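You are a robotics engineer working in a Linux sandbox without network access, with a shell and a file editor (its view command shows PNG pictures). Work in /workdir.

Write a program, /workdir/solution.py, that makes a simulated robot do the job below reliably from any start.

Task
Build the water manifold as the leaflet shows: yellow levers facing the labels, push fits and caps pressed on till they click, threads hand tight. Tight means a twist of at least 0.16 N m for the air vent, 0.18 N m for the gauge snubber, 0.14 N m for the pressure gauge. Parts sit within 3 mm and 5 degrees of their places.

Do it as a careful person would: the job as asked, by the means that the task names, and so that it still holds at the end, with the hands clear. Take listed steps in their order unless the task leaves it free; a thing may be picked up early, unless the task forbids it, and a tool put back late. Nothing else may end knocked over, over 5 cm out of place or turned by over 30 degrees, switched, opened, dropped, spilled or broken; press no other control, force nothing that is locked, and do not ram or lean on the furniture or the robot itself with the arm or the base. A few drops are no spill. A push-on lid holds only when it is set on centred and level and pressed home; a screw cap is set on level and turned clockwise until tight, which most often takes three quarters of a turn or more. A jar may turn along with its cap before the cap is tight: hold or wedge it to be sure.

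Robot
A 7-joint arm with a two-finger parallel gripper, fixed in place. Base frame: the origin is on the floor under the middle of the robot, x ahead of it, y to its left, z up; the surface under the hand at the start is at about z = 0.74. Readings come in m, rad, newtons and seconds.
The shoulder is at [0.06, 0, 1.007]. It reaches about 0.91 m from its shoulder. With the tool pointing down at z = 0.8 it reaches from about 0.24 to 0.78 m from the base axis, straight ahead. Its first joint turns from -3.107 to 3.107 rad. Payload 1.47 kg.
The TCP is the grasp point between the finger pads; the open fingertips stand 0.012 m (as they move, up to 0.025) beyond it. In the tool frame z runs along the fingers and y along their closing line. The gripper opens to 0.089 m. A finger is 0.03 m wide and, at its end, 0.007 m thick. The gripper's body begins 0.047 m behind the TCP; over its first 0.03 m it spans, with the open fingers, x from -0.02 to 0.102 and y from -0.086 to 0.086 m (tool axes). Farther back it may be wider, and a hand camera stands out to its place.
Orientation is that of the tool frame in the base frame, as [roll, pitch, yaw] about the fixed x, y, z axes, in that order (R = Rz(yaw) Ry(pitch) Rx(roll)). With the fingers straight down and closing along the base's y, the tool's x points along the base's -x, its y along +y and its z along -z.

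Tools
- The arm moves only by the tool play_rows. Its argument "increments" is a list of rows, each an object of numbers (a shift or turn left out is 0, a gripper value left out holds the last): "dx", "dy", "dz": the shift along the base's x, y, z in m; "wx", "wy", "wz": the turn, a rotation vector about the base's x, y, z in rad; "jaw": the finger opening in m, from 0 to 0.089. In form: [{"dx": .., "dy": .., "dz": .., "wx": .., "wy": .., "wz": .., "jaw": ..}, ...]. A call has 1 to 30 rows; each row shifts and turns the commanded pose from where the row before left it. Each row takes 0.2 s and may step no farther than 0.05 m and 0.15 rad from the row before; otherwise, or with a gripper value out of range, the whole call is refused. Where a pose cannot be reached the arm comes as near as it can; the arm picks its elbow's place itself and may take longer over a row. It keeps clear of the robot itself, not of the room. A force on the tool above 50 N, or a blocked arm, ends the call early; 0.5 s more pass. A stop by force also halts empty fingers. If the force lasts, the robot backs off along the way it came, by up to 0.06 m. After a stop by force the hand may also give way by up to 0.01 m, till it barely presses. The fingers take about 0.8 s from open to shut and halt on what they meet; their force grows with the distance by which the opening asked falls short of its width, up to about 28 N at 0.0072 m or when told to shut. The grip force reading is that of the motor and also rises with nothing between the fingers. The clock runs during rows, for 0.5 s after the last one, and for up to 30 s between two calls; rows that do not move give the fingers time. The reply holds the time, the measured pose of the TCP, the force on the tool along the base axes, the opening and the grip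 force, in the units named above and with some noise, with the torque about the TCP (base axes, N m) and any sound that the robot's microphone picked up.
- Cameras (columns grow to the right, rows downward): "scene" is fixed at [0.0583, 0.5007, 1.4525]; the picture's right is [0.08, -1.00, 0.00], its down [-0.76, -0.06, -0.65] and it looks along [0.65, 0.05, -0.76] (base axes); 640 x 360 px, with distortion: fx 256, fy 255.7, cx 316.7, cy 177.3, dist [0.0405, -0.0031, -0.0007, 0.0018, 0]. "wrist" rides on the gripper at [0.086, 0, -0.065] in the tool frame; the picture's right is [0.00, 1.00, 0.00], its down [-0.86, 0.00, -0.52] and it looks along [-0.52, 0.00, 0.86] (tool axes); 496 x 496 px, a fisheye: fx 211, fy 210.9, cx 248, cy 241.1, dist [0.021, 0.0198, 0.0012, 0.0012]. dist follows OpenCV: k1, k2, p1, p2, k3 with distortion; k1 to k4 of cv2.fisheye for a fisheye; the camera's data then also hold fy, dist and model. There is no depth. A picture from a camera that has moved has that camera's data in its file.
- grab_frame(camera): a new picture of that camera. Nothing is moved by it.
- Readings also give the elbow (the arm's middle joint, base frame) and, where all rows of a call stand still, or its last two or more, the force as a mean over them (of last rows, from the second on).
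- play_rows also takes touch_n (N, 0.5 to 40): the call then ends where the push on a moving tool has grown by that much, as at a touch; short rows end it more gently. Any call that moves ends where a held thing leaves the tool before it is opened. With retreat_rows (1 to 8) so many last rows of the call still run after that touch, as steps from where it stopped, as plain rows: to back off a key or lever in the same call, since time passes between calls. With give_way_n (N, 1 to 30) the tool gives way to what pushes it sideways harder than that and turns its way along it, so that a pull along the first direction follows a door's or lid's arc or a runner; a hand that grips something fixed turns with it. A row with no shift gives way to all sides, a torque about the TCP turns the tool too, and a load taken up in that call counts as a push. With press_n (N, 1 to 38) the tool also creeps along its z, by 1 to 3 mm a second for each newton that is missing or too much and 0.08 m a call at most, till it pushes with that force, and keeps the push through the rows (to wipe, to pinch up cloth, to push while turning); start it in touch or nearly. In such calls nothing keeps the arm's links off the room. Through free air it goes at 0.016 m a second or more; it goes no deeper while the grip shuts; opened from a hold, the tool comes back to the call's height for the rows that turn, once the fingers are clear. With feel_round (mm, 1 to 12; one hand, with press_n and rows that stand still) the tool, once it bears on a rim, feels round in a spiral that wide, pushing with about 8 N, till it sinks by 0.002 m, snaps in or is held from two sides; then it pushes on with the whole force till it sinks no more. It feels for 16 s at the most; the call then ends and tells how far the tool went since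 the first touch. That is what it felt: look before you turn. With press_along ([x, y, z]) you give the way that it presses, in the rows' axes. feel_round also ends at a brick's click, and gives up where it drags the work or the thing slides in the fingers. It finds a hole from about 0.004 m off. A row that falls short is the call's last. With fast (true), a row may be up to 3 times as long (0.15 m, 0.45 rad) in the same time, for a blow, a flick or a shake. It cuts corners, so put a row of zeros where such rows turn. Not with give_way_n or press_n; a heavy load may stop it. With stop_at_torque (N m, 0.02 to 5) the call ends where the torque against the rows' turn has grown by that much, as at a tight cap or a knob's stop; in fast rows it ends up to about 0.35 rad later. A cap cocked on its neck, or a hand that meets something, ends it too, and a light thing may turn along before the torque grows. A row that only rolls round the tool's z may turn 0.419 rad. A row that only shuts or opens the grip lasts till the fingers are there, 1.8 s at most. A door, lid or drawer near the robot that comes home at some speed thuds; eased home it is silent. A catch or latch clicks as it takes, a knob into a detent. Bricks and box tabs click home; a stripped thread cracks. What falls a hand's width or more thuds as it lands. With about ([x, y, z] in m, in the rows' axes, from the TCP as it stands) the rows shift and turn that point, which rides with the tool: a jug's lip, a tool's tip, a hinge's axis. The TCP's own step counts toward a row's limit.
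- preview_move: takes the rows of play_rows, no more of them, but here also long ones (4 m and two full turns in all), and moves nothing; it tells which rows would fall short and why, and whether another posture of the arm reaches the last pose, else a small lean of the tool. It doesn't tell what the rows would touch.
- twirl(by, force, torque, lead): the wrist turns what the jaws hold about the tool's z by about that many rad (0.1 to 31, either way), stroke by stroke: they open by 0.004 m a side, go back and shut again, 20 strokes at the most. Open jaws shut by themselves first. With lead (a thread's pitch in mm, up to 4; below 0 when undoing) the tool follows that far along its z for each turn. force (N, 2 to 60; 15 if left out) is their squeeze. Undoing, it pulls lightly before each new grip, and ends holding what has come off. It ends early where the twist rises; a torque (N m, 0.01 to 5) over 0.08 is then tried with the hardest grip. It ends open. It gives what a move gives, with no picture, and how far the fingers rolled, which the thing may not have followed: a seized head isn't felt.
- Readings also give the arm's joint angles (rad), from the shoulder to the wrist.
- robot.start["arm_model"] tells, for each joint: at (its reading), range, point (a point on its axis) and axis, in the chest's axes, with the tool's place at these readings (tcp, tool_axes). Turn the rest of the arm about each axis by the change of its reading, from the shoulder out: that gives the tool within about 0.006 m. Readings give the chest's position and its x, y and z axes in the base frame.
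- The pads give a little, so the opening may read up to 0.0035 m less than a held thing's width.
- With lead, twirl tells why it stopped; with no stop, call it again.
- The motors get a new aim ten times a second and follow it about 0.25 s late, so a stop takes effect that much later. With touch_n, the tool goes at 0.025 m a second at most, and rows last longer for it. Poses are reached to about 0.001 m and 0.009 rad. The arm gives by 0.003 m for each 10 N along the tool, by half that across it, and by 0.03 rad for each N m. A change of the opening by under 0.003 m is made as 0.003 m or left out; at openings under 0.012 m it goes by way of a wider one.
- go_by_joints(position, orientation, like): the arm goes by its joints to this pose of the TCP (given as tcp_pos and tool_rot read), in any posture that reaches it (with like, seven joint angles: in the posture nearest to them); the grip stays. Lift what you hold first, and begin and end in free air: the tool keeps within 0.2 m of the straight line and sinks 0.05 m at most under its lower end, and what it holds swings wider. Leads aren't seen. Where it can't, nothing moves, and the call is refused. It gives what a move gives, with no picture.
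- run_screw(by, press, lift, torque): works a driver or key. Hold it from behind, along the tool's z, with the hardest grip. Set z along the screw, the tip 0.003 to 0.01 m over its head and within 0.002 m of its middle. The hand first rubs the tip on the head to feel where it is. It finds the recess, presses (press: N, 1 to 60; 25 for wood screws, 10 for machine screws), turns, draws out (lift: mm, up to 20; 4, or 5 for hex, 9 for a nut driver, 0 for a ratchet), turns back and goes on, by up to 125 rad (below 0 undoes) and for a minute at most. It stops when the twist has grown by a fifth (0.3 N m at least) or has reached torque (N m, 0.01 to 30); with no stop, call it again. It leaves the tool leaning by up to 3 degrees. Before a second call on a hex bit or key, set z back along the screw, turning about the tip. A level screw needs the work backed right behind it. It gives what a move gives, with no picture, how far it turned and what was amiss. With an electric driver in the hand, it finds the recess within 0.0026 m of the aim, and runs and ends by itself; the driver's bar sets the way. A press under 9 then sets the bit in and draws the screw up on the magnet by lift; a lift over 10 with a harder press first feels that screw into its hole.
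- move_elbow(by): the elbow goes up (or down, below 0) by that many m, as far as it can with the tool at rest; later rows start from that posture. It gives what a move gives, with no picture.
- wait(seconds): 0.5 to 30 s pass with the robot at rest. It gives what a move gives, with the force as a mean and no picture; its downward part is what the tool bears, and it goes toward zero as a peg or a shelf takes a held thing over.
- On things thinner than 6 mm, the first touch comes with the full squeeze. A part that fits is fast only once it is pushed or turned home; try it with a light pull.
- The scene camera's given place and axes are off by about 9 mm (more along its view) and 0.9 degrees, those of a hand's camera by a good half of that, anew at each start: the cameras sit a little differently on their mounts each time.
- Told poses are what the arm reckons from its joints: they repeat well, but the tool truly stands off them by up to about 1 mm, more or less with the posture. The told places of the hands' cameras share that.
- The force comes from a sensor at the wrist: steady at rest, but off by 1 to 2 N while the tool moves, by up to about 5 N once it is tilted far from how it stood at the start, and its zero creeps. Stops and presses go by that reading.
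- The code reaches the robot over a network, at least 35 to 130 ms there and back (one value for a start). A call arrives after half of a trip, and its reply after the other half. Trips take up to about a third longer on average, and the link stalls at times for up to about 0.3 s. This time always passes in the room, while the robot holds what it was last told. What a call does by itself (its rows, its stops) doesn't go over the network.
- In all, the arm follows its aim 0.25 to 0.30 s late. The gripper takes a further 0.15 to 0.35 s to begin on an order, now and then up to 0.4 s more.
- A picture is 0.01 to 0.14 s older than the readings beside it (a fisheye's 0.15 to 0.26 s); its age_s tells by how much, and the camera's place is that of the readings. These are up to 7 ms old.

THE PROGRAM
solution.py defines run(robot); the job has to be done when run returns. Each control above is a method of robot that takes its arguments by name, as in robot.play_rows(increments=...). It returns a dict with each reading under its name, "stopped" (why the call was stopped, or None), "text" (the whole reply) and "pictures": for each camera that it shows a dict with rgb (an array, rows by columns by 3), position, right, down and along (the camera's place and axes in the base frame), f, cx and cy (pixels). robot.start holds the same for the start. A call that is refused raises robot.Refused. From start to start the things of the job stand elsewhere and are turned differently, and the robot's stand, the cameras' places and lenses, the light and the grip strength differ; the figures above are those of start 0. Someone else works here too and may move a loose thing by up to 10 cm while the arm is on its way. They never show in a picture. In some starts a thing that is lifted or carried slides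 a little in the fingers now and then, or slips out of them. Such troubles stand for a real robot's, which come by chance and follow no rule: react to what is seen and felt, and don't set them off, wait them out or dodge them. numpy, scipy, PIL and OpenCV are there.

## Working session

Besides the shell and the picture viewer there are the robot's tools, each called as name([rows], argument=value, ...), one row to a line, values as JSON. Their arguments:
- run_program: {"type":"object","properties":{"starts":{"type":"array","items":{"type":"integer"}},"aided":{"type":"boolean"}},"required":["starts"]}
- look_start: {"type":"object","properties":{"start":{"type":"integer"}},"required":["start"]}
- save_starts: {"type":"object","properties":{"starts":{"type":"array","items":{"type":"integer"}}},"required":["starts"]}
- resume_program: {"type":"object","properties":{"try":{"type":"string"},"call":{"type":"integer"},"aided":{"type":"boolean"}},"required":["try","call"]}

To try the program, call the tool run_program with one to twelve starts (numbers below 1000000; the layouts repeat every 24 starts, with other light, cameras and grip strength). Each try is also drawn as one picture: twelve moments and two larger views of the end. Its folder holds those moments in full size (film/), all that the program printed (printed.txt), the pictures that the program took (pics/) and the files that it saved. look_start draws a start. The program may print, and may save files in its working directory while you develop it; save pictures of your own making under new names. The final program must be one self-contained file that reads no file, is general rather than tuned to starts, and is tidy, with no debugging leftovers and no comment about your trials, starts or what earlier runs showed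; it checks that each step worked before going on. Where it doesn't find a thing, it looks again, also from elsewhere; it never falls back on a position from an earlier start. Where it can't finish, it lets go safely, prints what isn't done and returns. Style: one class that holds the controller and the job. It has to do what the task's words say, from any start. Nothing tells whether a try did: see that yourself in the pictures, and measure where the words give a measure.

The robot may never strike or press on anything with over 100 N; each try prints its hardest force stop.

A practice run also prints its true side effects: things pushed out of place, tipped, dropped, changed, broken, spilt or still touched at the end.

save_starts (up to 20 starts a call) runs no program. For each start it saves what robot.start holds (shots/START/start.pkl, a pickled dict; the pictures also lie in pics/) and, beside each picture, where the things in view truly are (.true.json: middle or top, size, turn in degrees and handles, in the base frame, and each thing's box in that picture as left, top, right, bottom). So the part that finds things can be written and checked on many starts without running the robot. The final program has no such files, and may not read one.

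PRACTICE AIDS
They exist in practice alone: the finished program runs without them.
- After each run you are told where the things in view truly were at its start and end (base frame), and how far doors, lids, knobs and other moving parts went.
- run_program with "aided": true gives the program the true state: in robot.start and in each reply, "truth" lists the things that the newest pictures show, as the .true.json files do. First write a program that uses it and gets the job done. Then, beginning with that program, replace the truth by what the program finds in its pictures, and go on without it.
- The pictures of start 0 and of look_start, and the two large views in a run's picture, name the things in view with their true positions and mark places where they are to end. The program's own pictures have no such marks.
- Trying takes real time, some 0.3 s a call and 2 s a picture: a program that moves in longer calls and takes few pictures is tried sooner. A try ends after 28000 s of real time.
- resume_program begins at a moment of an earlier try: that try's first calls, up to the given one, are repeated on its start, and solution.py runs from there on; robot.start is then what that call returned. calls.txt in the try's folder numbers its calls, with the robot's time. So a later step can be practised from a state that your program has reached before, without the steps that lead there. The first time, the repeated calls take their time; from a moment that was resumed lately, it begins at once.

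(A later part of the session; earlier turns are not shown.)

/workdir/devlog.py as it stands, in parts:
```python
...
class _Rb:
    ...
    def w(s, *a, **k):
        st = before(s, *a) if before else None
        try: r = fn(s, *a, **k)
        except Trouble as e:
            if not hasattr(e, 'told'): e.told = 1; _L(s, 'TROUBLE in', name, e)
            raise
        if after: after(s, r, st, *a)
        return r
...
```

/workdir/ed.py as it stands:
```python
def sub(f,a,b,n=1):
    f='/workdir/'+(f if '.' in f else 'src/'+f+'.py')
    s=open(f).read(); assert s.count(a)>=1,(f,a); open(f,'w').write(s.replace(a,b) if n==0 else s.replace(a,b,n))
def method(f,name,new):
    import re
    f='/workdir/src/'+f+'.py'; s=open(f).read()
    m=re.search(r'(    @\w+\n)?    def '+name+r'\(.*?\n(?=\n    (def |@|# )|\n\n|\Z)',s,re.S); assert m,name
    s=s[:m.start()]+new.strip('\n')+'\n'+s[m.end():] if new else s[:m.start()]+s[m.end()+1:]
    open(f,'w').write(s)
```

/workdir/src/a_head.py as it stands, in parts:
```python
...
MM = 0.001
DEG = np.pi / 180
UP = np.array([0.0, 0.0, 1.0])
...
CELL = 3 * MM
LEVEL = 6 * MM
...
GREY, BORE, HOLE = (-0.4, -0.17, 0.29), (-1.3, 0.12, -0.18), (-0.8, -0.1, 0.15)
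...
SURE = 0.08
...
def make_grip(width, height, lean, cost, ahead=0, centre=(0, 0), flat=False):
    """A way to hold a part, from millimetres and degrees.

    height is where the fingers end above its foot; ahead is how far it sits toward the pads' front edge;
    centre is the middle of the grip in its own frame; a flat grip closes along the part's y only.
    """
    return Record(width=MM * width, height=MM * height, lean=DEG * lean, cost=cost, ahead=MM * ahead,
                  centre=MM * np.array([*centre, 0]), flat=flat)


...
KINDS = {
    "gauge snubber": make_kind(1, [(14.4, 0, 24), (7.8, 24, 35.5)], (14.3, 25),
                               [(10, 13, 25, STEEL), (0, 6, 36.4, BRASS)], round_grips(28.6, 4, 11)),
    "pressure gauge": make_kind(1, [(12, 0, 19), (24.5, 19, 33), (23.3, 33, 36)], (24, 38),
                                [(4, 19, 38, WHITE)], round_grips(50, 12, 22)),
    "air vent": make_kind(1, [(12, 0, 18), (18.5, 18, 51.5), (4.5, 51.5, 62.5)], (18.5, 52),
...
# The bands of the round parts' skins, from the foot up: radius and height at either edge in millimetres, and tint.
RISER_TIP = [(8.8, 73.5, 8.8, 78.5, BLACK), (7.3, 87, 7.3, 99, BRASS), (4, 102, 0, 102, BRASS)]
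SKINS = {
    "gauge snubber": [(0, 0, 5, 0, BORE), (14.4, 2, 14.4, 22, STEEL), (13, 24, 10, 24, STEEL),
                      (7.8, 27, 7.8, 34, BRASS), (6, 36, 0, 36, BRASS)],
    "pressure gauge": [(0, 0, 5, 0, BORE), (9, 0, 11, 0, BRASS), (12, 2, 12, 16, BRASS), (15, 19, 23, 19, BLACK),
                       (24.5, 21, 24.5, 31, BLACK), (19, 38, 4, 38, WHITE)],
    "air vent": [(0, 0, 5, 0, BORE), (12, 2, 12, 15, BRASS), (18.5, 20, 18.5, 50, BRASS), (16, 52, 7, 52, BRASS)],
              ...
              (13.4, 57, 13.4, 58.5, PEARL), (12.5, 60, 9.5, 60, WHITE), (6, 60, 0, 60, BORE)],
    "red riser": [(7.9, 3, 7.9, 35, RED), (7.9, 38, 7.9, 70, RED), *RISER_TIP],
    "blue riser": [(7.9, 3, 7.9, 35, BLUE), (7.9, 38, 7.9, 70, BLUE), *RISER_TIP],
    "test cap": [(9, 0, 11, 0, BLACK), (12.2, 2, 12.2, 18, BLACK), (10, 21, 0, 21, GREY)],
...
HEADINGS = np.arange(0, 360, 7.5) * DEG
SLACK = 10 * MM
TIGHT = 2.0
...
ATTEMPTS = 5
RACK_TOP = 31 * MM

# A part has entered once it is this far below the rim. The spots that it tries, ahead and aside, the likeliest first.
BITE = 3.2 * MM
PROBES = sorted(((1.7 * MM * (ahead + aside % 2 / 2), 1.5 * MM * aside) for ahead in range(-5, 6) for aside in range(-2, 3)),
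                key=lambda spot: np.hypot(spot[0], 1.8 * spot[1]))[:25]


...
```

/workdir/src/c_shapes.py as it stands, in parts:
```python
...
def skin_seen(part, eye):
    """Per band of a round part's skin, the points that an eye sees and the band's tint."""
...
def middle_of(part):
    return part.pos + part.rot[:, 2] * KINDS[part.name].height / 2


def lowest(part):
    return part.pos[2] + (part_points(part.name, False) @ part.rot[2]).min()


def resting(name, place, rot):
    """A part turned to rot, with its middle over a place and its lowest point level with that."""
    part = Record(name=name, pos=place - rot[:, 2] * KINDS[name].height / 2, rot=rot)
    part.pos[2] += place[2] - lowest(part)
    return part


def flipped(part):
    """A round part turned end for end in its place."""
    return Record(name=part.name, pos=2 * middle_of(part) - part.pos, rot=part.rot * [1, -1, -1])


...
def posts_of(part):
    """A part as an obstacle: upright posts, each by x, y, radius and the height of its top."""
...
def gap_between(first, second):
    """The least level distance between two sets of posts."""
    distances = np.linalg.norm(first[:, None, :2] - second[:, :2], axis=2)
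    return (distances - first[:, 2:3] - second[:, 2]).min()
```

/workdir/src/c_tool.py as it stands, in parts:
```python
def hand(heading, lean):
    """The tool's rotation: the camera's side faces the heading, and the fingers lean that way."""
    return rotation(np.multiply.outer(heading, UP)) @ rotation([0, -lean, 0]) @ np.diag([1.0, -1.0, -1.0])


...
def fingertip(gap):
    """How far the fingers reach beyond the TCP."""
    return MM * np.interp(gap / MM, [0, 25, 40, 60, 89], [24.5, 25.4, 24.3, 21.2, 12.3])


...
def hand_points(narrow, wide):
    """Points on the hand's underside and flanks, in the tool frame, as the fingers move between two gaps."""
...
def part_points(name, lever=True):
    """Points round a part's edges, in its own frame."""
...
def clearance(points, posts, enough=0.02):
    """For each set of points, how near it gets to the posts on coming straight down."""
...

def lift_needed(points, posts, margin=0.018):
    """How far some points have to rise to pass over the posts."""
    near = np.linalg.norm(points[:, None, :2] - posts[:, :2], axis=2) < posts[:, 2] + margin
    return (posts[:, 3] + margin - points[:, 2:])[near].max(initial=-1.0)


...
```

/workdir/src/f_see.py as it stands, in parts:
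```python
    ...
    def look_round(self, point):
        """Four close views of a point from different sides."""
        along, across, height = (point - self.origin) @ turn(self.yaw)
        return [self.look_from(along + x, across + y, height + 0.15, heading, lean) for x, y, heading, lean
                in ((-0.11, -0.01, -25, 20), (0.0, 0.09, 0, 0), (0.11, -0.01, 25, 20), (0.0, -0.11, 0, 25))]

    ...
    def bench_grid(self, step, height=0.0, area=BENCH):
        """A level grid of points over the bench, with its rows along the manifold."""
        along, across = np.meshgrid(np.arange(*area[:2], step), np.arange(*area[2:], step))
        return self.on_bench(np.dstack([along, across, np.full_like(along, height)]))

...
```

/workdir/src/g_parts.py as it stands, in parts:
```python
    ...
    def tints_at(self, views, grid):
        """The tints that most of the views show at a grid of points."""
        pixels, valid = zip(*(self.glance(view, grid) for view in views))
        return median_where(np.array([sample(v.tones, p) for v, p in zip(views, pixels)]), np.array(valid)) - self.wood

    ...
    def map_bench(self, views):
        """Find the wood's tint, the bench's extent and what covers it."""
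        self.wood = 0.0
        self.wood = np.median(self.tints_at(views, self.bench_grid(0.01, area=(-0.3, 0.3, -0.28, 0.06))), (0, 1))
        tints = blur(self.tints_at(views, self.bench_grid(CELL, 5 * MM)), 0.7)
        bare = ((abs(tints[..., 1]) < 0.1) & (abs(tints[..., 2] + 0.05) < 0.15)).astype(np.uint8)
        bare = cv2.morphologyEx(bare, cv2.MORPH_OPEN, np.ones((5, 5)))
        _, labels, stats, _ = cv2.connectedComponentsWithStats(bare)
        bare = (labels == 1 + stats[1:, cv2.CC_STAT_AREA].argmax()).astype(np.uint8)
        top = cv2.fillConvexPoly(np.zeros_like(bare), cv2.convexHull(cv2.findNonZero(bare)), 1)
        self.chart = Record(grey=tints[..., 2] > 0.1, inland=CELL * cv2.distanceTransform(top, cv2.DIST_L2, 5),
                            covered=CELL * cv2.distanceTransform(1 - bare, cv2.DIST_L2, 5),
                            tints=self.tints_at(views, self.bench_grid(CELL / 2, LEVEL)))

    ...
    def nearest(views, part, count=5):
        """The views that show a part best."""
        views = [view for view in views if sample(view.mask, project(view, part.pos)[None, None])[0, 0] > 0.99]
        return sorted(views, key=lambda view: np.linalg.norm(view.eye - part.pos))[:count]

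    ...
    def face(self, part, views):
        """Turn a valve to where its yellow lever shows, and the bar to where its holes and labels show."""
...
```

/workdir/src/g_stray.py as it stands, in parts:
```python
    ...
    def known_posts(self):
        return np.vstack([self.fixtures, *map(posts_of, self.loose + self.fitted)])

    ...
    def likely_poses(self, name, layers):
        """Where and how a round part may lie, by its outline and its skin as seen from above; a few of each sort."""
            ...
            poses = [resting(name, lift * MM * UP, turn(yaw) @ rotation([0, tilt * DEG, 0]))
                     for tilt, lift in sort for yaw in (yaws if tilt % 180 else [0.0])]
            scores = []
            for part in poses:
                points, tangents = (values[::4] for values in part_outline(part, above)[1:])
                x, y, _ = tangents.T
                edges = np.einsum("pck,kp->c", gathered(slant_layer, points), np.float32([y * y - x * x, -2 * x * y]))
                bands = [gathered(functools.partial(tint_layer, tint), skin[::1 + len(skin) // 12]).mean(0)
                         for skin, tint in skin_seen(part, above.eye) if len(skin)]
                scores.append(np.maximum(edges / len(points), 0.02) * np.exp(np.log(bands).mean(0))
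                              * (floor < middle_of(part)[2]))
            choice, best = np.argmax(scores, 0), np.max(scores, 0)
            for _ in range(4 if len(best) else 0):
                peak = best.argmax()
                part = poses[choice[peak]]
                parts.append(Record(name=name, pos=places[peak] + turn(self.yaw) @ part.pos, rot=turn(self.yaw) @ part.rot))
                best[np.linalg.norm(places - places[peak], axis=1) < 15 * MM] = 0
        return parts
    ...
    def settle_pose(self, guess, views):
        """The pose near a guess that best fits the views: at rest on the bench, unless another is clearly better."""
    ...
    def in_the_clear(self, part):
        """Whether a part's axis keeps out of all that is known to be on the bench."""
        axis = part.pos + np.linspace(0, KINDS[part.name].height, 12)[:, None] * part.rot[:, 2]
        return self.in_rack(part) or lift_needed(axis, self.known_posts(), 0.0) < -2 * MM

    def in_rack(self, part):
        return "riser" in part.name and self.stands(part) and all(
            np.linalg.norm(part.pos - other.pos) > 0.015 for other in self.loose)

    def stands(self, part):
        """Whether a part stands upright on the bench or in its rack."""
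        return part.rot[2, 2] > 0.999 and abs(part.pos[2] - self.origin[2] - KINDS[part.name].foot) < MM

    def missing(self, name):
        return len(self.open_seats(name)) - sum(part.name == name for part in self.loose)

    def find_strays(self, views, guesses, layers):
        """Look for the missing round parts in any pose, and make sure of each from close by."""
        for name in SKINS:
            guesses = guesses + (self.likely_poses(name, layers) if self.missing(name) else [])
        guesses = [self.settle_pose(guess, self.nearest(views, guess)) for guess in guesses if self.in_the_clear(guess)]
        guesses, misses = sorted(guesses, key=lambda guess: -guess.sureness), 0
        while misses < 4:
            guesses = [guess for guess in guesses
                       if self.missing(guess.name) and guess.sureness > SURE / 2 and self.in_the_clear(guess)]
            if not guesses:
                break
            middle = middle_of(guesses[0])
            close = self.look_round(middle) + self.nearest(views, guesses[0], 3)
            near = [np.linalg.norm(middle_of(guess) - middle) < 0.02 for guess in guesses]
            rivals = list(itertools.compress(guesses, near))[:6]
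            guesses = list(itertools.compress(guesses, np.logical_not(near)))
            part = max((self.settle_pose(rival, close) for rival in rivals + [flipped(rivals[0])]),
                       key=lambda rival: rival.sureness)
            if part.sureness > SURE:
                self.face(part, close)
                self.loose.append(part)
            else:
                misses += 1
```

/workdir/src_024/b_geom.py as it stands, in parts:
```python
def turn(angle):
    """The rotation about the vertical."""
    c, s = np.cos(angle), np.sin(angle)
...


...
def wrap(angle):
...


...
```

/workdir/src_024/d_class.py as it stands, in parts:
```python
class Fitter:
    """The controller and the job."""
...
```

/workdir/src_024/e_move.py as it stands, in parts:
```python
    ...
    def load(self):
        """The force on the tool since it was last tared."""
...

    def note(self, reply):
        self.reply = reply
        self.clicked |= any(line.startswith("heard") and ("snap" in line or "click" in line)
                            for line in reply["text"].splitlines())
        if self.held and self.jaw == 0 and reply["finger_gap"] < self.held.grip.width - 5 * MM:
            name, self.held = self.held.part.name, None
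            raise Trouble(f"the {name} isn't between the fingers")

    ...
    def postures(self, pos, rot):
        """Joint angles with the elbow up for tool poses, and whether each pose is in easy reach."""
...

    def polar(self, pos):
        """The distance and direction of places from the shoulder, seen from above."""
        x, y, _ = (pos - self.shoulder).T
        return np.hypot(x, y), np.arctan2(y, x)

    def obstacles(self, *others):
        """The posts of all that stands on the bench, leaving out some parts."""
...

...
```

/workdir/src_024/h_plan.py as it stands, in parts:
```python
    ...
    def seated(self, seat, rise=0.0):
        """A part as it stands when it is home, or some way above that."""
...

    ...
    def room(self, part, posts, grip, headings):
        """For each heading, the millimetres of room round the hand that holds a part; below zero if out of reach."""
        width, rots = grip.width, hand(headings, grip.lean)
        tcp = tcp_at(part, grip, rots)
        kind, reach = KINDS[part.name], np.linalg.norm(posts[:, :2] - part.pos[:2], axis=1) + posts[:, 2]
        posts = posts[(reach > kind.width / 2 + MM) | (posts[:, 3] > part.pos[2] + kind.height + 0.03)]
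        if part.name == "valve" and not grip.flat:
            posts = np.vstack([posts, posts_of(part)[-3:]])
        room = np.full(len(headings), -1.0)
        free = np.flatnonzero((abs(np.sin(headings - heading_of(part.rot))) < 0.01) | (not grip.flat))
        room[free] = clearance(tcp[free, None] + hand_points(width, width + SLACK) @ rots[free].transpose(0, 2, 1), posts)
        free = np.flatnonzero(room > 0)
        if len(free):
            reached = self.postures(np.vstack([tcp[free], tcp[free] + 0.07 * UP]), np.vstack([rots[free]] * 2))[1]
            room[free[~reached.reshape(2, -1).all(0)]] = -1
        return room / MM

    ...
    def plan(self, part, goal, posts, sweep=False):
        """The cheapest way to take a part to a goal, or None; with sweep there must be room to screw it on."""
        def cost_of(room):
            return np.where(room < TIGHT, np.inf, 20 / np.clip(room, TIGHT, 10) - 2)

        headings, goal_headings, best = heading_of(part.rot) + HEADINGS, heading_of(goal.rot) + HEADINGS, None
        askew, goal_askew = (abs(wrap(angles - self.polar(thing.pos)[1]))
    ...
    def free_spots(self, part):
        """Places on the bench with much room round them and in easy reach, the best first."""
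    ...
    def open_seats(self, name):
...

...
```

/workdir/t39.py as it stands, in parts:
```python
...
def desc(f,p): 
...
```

View /workdir/v/a.png

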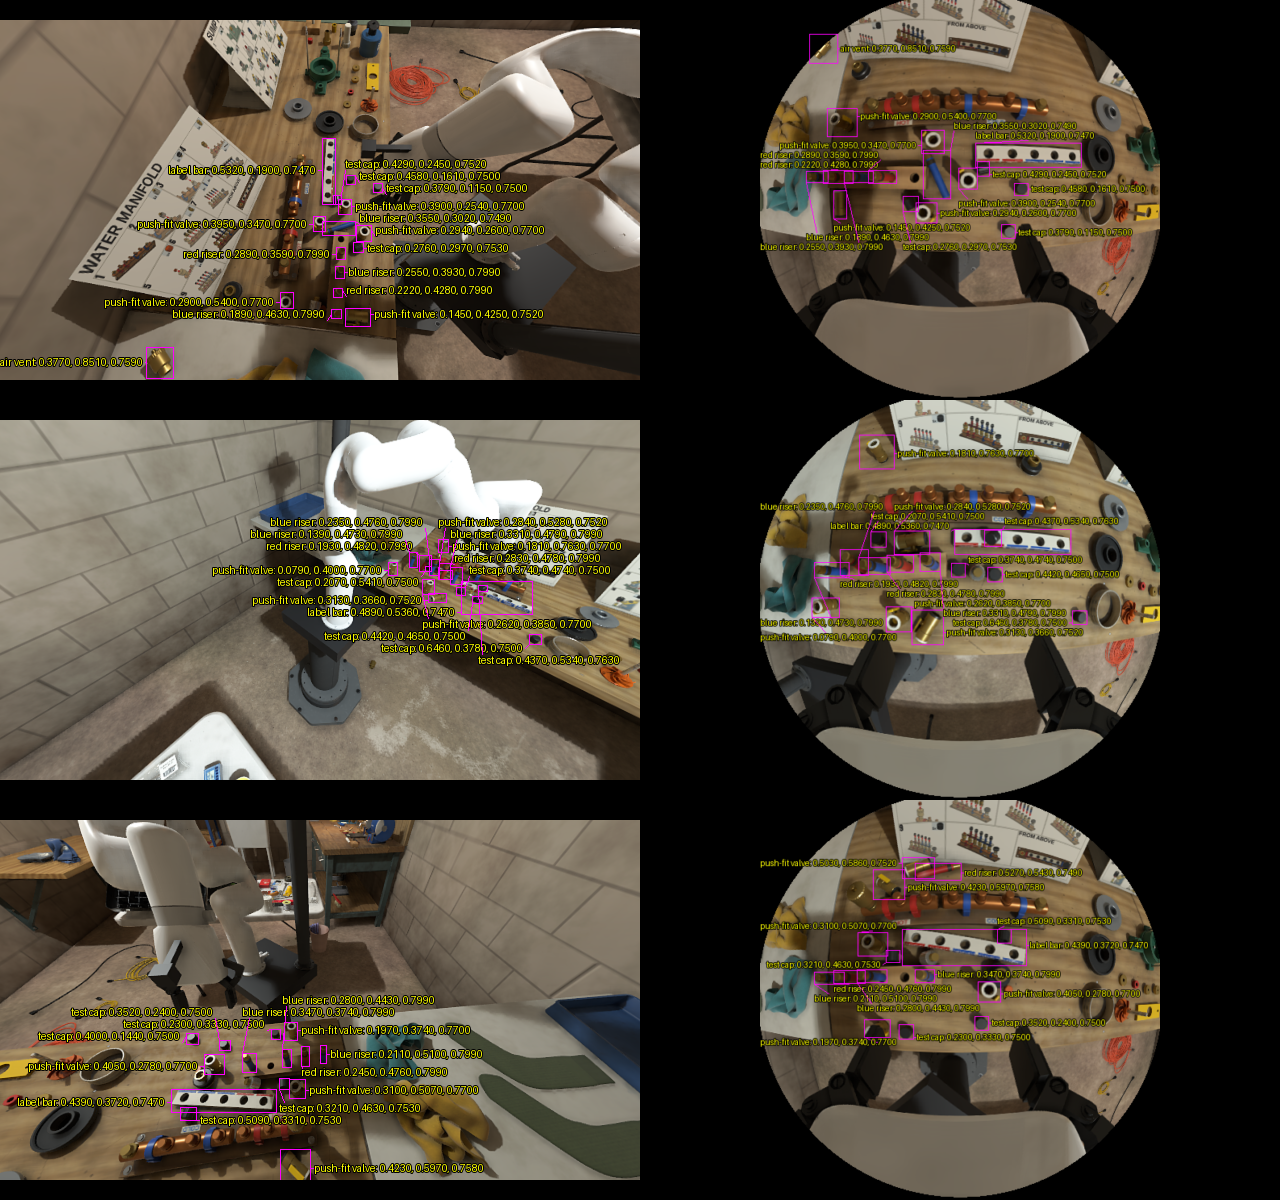

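```bash
cd /workdir; cat > src/h_stray.py <<'E'

    # ---- Planning for parts that have fallen ----

    def pinches(self, part, tilt, posts):
        """Ways to pinch a round part however it lies, so that it can be set down at a tilt; the cheapest first."""
        kind, axis, ways = KINDS[part.name], part.rot[:, 2], []
        low, high = max(kind.drums, key=lambda drum: drum[0] * (drum[2] - drum[1]))[1:] - kind.height / 2
        shakiness = 0.2 if tilt else kind.height / kind.drums[0, 0] / 3
        spare = 26 * MM if kind.foot and not tilt else 2 * MM
        bearings = HEADINGS[::2] if abs(axis[2]) > 0.98 else np.arctan2(axis[1], axis[0]) + HEADINGS[::12]
        for heading, lean in itertools.product(bearings, PINCH_LEANS):
            tool = hand(heading, lean)
            twist = tool.T @ part.rot
            shape = (part_points(part.name) - kind.height / 2 * UP) @ twist.T
            width, aside = round(np.ptp(shape[:, 1]), 3), (shape[:, 1].max() + shape[:, 1].min()) / 2
            slant, endwise = np.arctan2(twist[0, 2], -twist[2, 2]), abs(twist[1, 2]) > 0.97
            end_lean = lean if endwise else min(wrap(slant + tilt * np.array([-DEG, DEG])), key=lambda a: abs(a - 0.2))
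            if width > 0.07 or abs(twist[1, 2]) > 0.21 and not (endwise and tilt == 90) or not -0.7 < end_lean < 1.2:
                continue
            stations = np.zeros(1) if endwise else np.arange(low + MM, high, MM)
            x, _, z = np.moveaxis(PINCH_PLACES[:, None] + stations[:, None] * twist[:, 2], -1, 0)
            margin = 6 * MM if endwise else 2 * MM
            covered = (abs(x) < 15 * MM - margin) & (z < fingertip(width) - margin) & (z > -10 * MM)
            overlap = covered.sum(1) * (15 if endwise else 1) + 1e-6
            fingers, up = hand_points(width, width + SLACK), hand(0.0, end_lean)[2]
            drop = np.maximum(spare + (shape @ up).min() + PINCH_PLACES @ up - (fingers @ up).min(), 0)
            costs = (40 / overlap + shakiness * drop / MM + abs(covered @ stations) / overlap / 0.02
                     + sum(max(angle - 0.8, -0.45 - angle, 0) for angle in (lean, end_lean)) / 0.15
                     + 3 * (part.name == "valve") * abs(2 * twist[1, 1] * twist[1, 0]))
            places = middle_of(part) - (PINCH_PLACES - [0, aside, 0]) @ tool.T
            costs[(places[:, 2] + (fingers @ tool[2]).min() < self.origin[2] + 2 * MM)
                  | (PINCH_PLACES[:, 2] + shape[:, 2].min() < -0.04)] = np.inf
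            best = np.argsort(costs)[:24 if len(bearings) > 4 else 80]
            best = best[costs[best] < MOST_COST]
            if len(best):
                costs = costs[best] + room_cost(clearance(places[best, None] + fingers @ tool.T, posts) / MM)
                grip = Record(width=width, least=width if endwise else min(width, kind.width), pinch=True,
                              centre=kind.height / 2 * UP + aside * twist[1])
                tcp = places[best[costs.argmin()]]
                ways.append(Record(part=part, grip=grip, tcp=tcp, tool=tool, offset=(part.pos - tcp) @ tool, twist=twist,
                                   end_lean=end_lean, cost=costs.min() + 0.5 * abs(wrap(heading - self.polar(tcp)[1]))))
        ways = sorted((way for way in ways if way.cost < MOST_COST), key=lambda way: way.cost)
        reached = ways and self.in_reach(np.array([way.tcp for way in ways]), np.array([way.tool for way in ways]))
        return list(itertools.compress(ways, reached))

    def endings(self, way, lean, spots, posts):
        """The way, ended by setting its part down at one of some spots with the hand at a lean; the cheapest first."""
        kind, width, headings = KINDS[way.part.name], way.grip.width, self.yaw + HEADINGS[::2]
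        tools, fingers = hand(headings, lean), hand_points(width, width + SLACK)
        shape, ways = way.offset + part_points(way.part.name) @ way.twist.T, []
        for rank, spot in enumerate(spots):
            tcps = spot - tools @ (way.offset + way.twist[:, 2] * kind.height / 2)
            tcps[:, 2] = spot[2] + max(-(shape @ tools[0, 2]).min(), 2 * MM - (fingers @ tools[0, 2]).min())
            room = clearance(tcps[:, None] + fingers @ tools.transpose(0, 2, 1), posts)
            if spot[2] < self.origin[2] + MM:
                room = np.minimum(room, clearance(tcps[:, None] + shape @ tools.transpose(0, 2, 1), posts) - 6 * MM)
            costs = room_cost(room / MM) + 0.5 * abs(wrap(headings - self.polar(spot)[1])) + 0.3 * rank
            for k in np.flatnonzero(np.isfinite(costs) & self.in_reach(tcps, tools)):
                ways.append(Record(**vars(way) | {"pos": tcps[k] + tools[k] @ way.offset, "rot": tools[k] @ way.twist,
                                                  "cost": way.cost + costs[k]}))
        return sorted(ways, key=lambda way: way.cost)

    def plan_turn(self, part, tilt, spots, posts):
        """Ways to take a round part to a spot and leave it there at a tilt; the cheapest first."""
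        ways = []
        for way in self.pinches(part, tilt, posts)[:8]:
            if not ways or way.cost < ways[0].cost:
                ways = sorted(ways + self.endings(way, way.end_lean, spots, posts), key=lambda way: way.cost)
        return ways

    def plan_rescue(self, part, posts):
        """A way to stand a part on a free spot, or a riser on its seat; else to lay it where that can be done."""
        spots = goals = self.free_spots(part)
        direct = True
        if KINDS[part.name].foot:
            goals = [self.seated(self.open_seats(part.name)[0]).pos]
            direct = abs(part.rot[2, 2]) < 0.03 and lowest(part) < self.origin[2] + 2 * MM
        ways = self.plan_turn(part, 0, goals, posts)[:1] if direct else []
        if ways and ways[0].cost < MOST_COST / 2:
            return ways[0]
        for way in self.plan_turn(part, 90, spots, posts)[:40:2]:
            lying = Record(name=part.name, pos=way.pos, rot=way.rot)
            lying = resting(part.name, np.r_[middle_of(lying)[:2], self.origin[2]], lying.rot)
            for following in self.plan_turn(lying, 0, goals[:3], posts)[:1]:
                if not ways or following.cost + 5 < ways[0].cost:
                    return way
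        return next(iter(ways or part.rot[2, 2] < -0.9 and self.plan_turn(part, 180, spots, posts) or []), None)
E
cat > e7.py <<'E'
from ed import *
sub('a_head','''RACK_TOP = 31 * MM
''','''RACK_TOP = 31 * MM

# For a part in any pose: the hand's leans, the places of its middle in the tool frame, and the most that a way may cost.
PINCH_LEANS = DEG * np.array([-37, -30, -23, -12, 0, 12, 25, 38, 53, 60, 67])
PINCH_PLACES = MM * np.array([(x, 0, z) for x in range(-50, 51, 2) for z in range(-20, 61, 2)])
MOST_COST = 30
''')
sub('a_head','''return Record(width=MM * width, height''','''return Record(width=MM * width, least=MM * width, height''')
sub('a_head','''centre=MM * np.array([*centre, 0]), flat=flat)''','''centre=MM * np.array([*centre, 0]), flat=flat, pinch=False)''')
sub('c_tool','''def lift_needed(''','''def room_cost(room):
    """What it costs to work with so many millimetres of room."""
    return np.where(room < TIGHT, np.inf, 20 / np.clip(room, TIGHT, 10) - 2)


def lift_needed(''')
sub('h_plan','''        def cost_of(room):
            return np.where(room < TIGHT, np.inf, 20 / np.clip(room, TIGHT, 10) - 2)

''','')
sub('h_plan','cost_of(','room_cost(',0)
sub('h_plan','''            reached = self.postures(np.vstack([tcp[free], tcp[free] + 0.07 * UP]), np.vstack([rots[free]] * 2))[1]
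            room[free[~reached.reshape(2, -1).all(0)]] = -1
''','''            room[free[~self.in_reach(tcp[free], rots[free])]] = -1
''')
sub('e_move','''    def polar(''','''    def in_reach(self, pos, rot):
        """Whether tool poses are in easy reach, and those some way above them."""
        return self.postures(np.vstack([pos, pos + 0.07 * UP]), np.vstack([rot, rot]))[1].reshape(2, -1).all(0)

    def polar(''')
sub('e_move','self.held.grip.width - 5 * MM','self.held.grip.least - 5 * MM')
# perception
sub('g_stray','''        axis = part.pos + np.linspace(0, KINDS[part.name].height, 12)[:, None] * part.rot[:, 2]
        return self.in_rack(part) or lift_needed(axis, self.known_posts(), 0.0) < -2 * MM
''','''        axis = part.pos + np.linspace(0.1, 0.9, 12)[:, None] * KINDS[part.name].height * part.rot[:, 2]
        if KINDS[part.name].foot and self.stands(part):
            return all(np.linalg.norm(part.pos - other.pos) > 0.015 for other in self.loose)
        return lift_needed(axis, self.known_posts(), -MM) < 0
''')
method('g_stray','in_rack','''
    def foreign(self, part, views):
        """Whether the first survey showed the same where a part seems to be, though no part stood there."""
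        if gap_between(posts_of(part), self.chart.parts) < 0:
            return False
        before = self.settle_pose(part, self.nearest(self.chart.views, part))
        return before.sureness > 0.6 * part.sureness
''')
sub('g_stray','def foreign(self, part, views)','def foreign(self, part)')
method('g_stray','find_strays','''
    def find_strays(self, views, guesses, layers):
        """Look for the missing round parts in any pose, and make sure of each from close by."""
        guesses = guesses + [guess for name in SKINS if self.missing(name) for guess in self.likely_poses(name, layers)]
        guesses = [self.settle_pose(guess, self.nearest(views, guess)) for guess in guesses]
        guesses, misses = sorted(guesses, key=lambda guess: -guess.sureness), 0
        while misses < 4:
            guesses = [guess for guess in guesses
                       if self.missing(guess.name) and guess.sureness > SURE / 2 and self.in_the_clear(guess)]
            if not guesses:
                break
            best, middle = guesses[0], middle_of(guesses[0])
            near = np.array([np.linalg.norm(middle_of(guess) - middle) < 0.02 for guess in guesses])
            rivals, guesses = (list(itertools.compress(guesses, chosen)) for chosen in (near, ~near))
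            if self.foreign(best):
                continue
            close = self.look_round(middle) + self.nearest(views, best, 3)
            part = max((self.settle_pose(rival, close) for rival in [flipped(best), *rivals[:6]]),
                       key=lambda rival: rival.sureness)
            if part.sureness > SURE:
                self.face(part, close)
                self.loose.append(part)
            else:
                misses += 1
''')
sub('g_parts','''tints=self.tints_at(views, self.bench_grid(CELL / 2, LEVEL)))''','''views=views, tints=self.tints_at(views, self.bench_grid(CELL / 2, LEVEL)))''')
sub('g_stray','''                         for skin, tint in skin_seen(part, above.eye) if len(skin)]
                scores.append(np.maximum(edges / len(points), 0.02) * np.exp(np.log(bands).mean(0))''','''                         for skin, tint in skin_seen(part, above.eye) if len(skin)]
                scores.append(np.maximum(edges / len(points), 0.02) * np.exp(np.log(bands).mean(0))''')
sub('a_head','RISER_TIP = [(8.8, 73.5','RISER_TIP = [(8.8, 73.5')
sub('a_head','''"red riser": [(7.9, 3,''','''"red riser": [(0, 0, 4, 0, BORE), (7.9, 3,''')
sub('a_head','''"blue riser": [(7.9, 3,''','''"blue riser": [(0, 0, 4, 0, BORE), (7.9, 3,''')
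E
python3 e7.py; cat > t52.py <<'E'
from t45 import *
def say(f,w):
    if not w: return 'NONE'
    g=(w.pos-f.origin)@turn(f.yaw)*1e3; m=w.offset+w.twist[:,2]*KINDS[w.part.name].height/2
    return 'tilt %3.0f lean %3.0f>%3.0f w%2.0f m(%3.0f,%3.0f) at (%4.0f,%4.0f,%3.0f) c%.1f'%(np.arccos(np.clip(w.rot[2,2],-1,1))/DEG,np.arcsin(w.tool[2,0])/DEG,w.end_lean/DEG,w.grip.width*1e3,m[0]*1e3,m[2]*1e3,*g,w.cost)
def load_case(k):
    f=Fitter(Record(start=pickle.load(open('shots/0/start.pkl','rb')) if k<0 else START)); d=pickle.load(open('cal/f%s.pkl'%k,'rb')); d.pop('look_round'); d.pop('shoulder'); vars(f).update(d); return f
START=pickle.load(open(sorted(glob.glob('shots/*/start.pkl'))[0],'rb'))
if __name__=='__main__':
  for k in map(int,sys.argv[1:]):
    f=load_case(k)
    for p in list(f.loose):
        if p.name=='label bar' or f.stands(p) or ((middle_of(p)-f.origin)@turn(f.yaw))[0]>.35: continue
        t0=time.time(); w=f.plan_rescue(p,f.obstacles(p)); print(k,p.name[-8:],desc(f,p)[:-6],'=>',say(f,w),'%.0fs'%(time.time()-t0),flush=True)
E
export OMP_NUM_THREADS=1; (timeout 550 python3 t52.py 73 75 97 74 99 > o1.txt 2>&1 &  timeout 550 python3 t52.py 76 98 100 77 78 > o2.txt 2>&1; wait); cat o1.txt o2.txt
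```

```text
73 ue riser  -40 -140  9 t 89 h 114 => NONE 1s
73 re gauge -247  135 18 t180 h   0 => tilt  90 lean  53>-37 w49 m( -4, 14) at ( 217,-159, 24) c7.0 5s
73  snubber -256  -92 14 t 89 h  -6 => tilt  90 lean -12>-12 w36 m(  8, 18) at ( 185,-167, 14) c3.0 2s
73 test cap  -92 -199 12 t 89 h -62 => NONE 1s
73 test cap   53 -128 13 t 85 h   7 => NONE 1s
73 valve -272 -202 13 t 89 h  90 => tilt  90 lean  25> 25 w36 m(  6, 22) at ( 185,-213, 15) c5.0 2s
75 test cap -358 -196 12 t 90 h  64 => tilt   0 lean -23> 67 w24 m( -2, 22) at (-268,-236,  6) c10.2 1s
75 re gauge  236    7 24 t 89 h -15 => tilt   0 lean -23> 67 w49 m(  0, 22) at ( 236,-236,  0) c8.4 1s
75 valve  -89 -240 13 t 89 h 154 => tilt   0 lean -23> 67 w36 m( 10, 16) at ( 224,-200,  0) c8.5 1s
75 air vent -324 -113 19 t 89 h-117 => tilt   0 lean  53>-37 w37 m( -4, 12) at (-268,-236,  0) c4.5 1s
75 valve  -56  -77 13 t 89 h -56 => tilt  90 lean   0>  0 w36 m(  2, 22) at ( 239,-175, 13) c4.5 3s
75 ed riser   49  -86 22 t 88 h -56 => tilt  90 lean   0>  1 w18 m(  0, 22) at ( 148,-126,  9) c4.2 2s
97 air vent -198  117 19 t 89 h 150 => tilt  90 lean  12> 12 w37 m(  2, 20) at ( 214,-246, 18) c2.5 3s
74 re gauge  162  123 18 t180 h   0 => NONE 23s
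74 valve  -95  -73 13 t 89 h-173 => tilt  90 lean -12>-12 w59 m( -4, 14) at (  49,-212, 15) c6.5 3s
74 valve  -62 -241 13 t 89 h-121 => tilt   0 lean  60>-30 w36 m(  6, 40) at ( -28,-212,  0) c13.2 1s
74 vent cap -102  -45  6 t180 h   0 => NONE 9s
99  snubber  195 -220 14 t 89 h 160 => tilt   0 lean -23> 67 w29 m( -2, 20) at ( 236,-236,  0) c6.8 2s
76 test cap   -9 -165  9 t180 h   0 => tilt  90 lean -30> 60 w24 m(  6, 22) at (  68,-245, 22) c9.7 4s
76 vent cap    5  -47  9 t 89 h  40 => NONE 1s
76 valve -222 -199 31 t 43 h 107 => tilt   0 lean   0> 44 w34 m(  2, 10) at (-208,-236,  0) c4.4 1s
76 ue riser -209  -80  9 t 90 h-170 => tilt  90 lean   0> -1 w18 m(-24, 22) at (-316,-200,  9) c4.8 2s
76  snubber   44 -167 14 t 89 h -88 => tilt   0 lean  67>-23 w29 m( -8, 18) at (  44,-212,  0) c6.6 0s
98 valve  -80  -82 13 t 89 h-177 => tilt  90 lean   0>  0 w59 m(  2, 14) at (  -8,-180, 13) c6.8 2s
100 vent cap  -90  -72  9 t 90 h -29 => tilt  90 lean   0>  0 w17 m(  8, 20) at (  20,-182,  8) c7.2 1s
77 ed riser  -39  101  9 t 89 h  16 => NONE 3s
77  snubber  -47 -109 23 t 41 h  -3 => NONE 1s
77 valve  -84  110 13 t 89 h-162 => NONE 5s
77 test cap   98  -62 12 t 90 h  83 => tilt  90 lean  38> 38 w24 m(-10, 18) at ( 186,-149, 12) c6.3 3s
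77 re gauge   86 -142 18 t180 h   0 => tilt  90 lean -23> 67 w49 m(  8, 12) at ( 193,-181, 27) c14.9 5s
77 test cap -128 -101 12 t 89 h -90 => NONE 1s
77 valve -153   66 13 t 89 h 136 => tilt  90 lean   0>  0 w26 m(-16, 16) at (-217,-261, 13) c4.2 3s
78 valve -247 -277 13 t 89 h 179 => tilt   0 lean -30> 60 w36 m(  4, 18) at (  -4,-200,  0) c7.5 3s
78 ed riser -156  -82  9 t 89 h 123 => NONE 2s
78  snubber  -20 -101 14 t 89 h  49 => tilt  90 lean   0>  0 w29 m( 10, 22) at (   3,-193, 14) c3.8 4s
78 valve -259 -108 13 t 89 h-173 => NONE 2s
78 air vent -153   89 19 t 89 h 107 => tilt  90 lean  25> 25 w37 m( 12, 22) at (  28,-206, 19) c4.9 6s
78 valve -194 -101 13 t 89 h  43 => tilt  90 lean  25> 25 w36 m(  8, 28) at (  11,-175, 14) c14.9 4s
78 test cap   20 -103 12 t 90 h-177 => tilt  90 lean  38> 38 w24 m(-12, 20) at (  30,-173, 12) c14.0 2s
78 re gauge  220  -66 33 t  6 h-153 => tilt   4 lean  12>  6 w50 m(-12, 20) at ( 249,-153,  1) c3.5 8s
```

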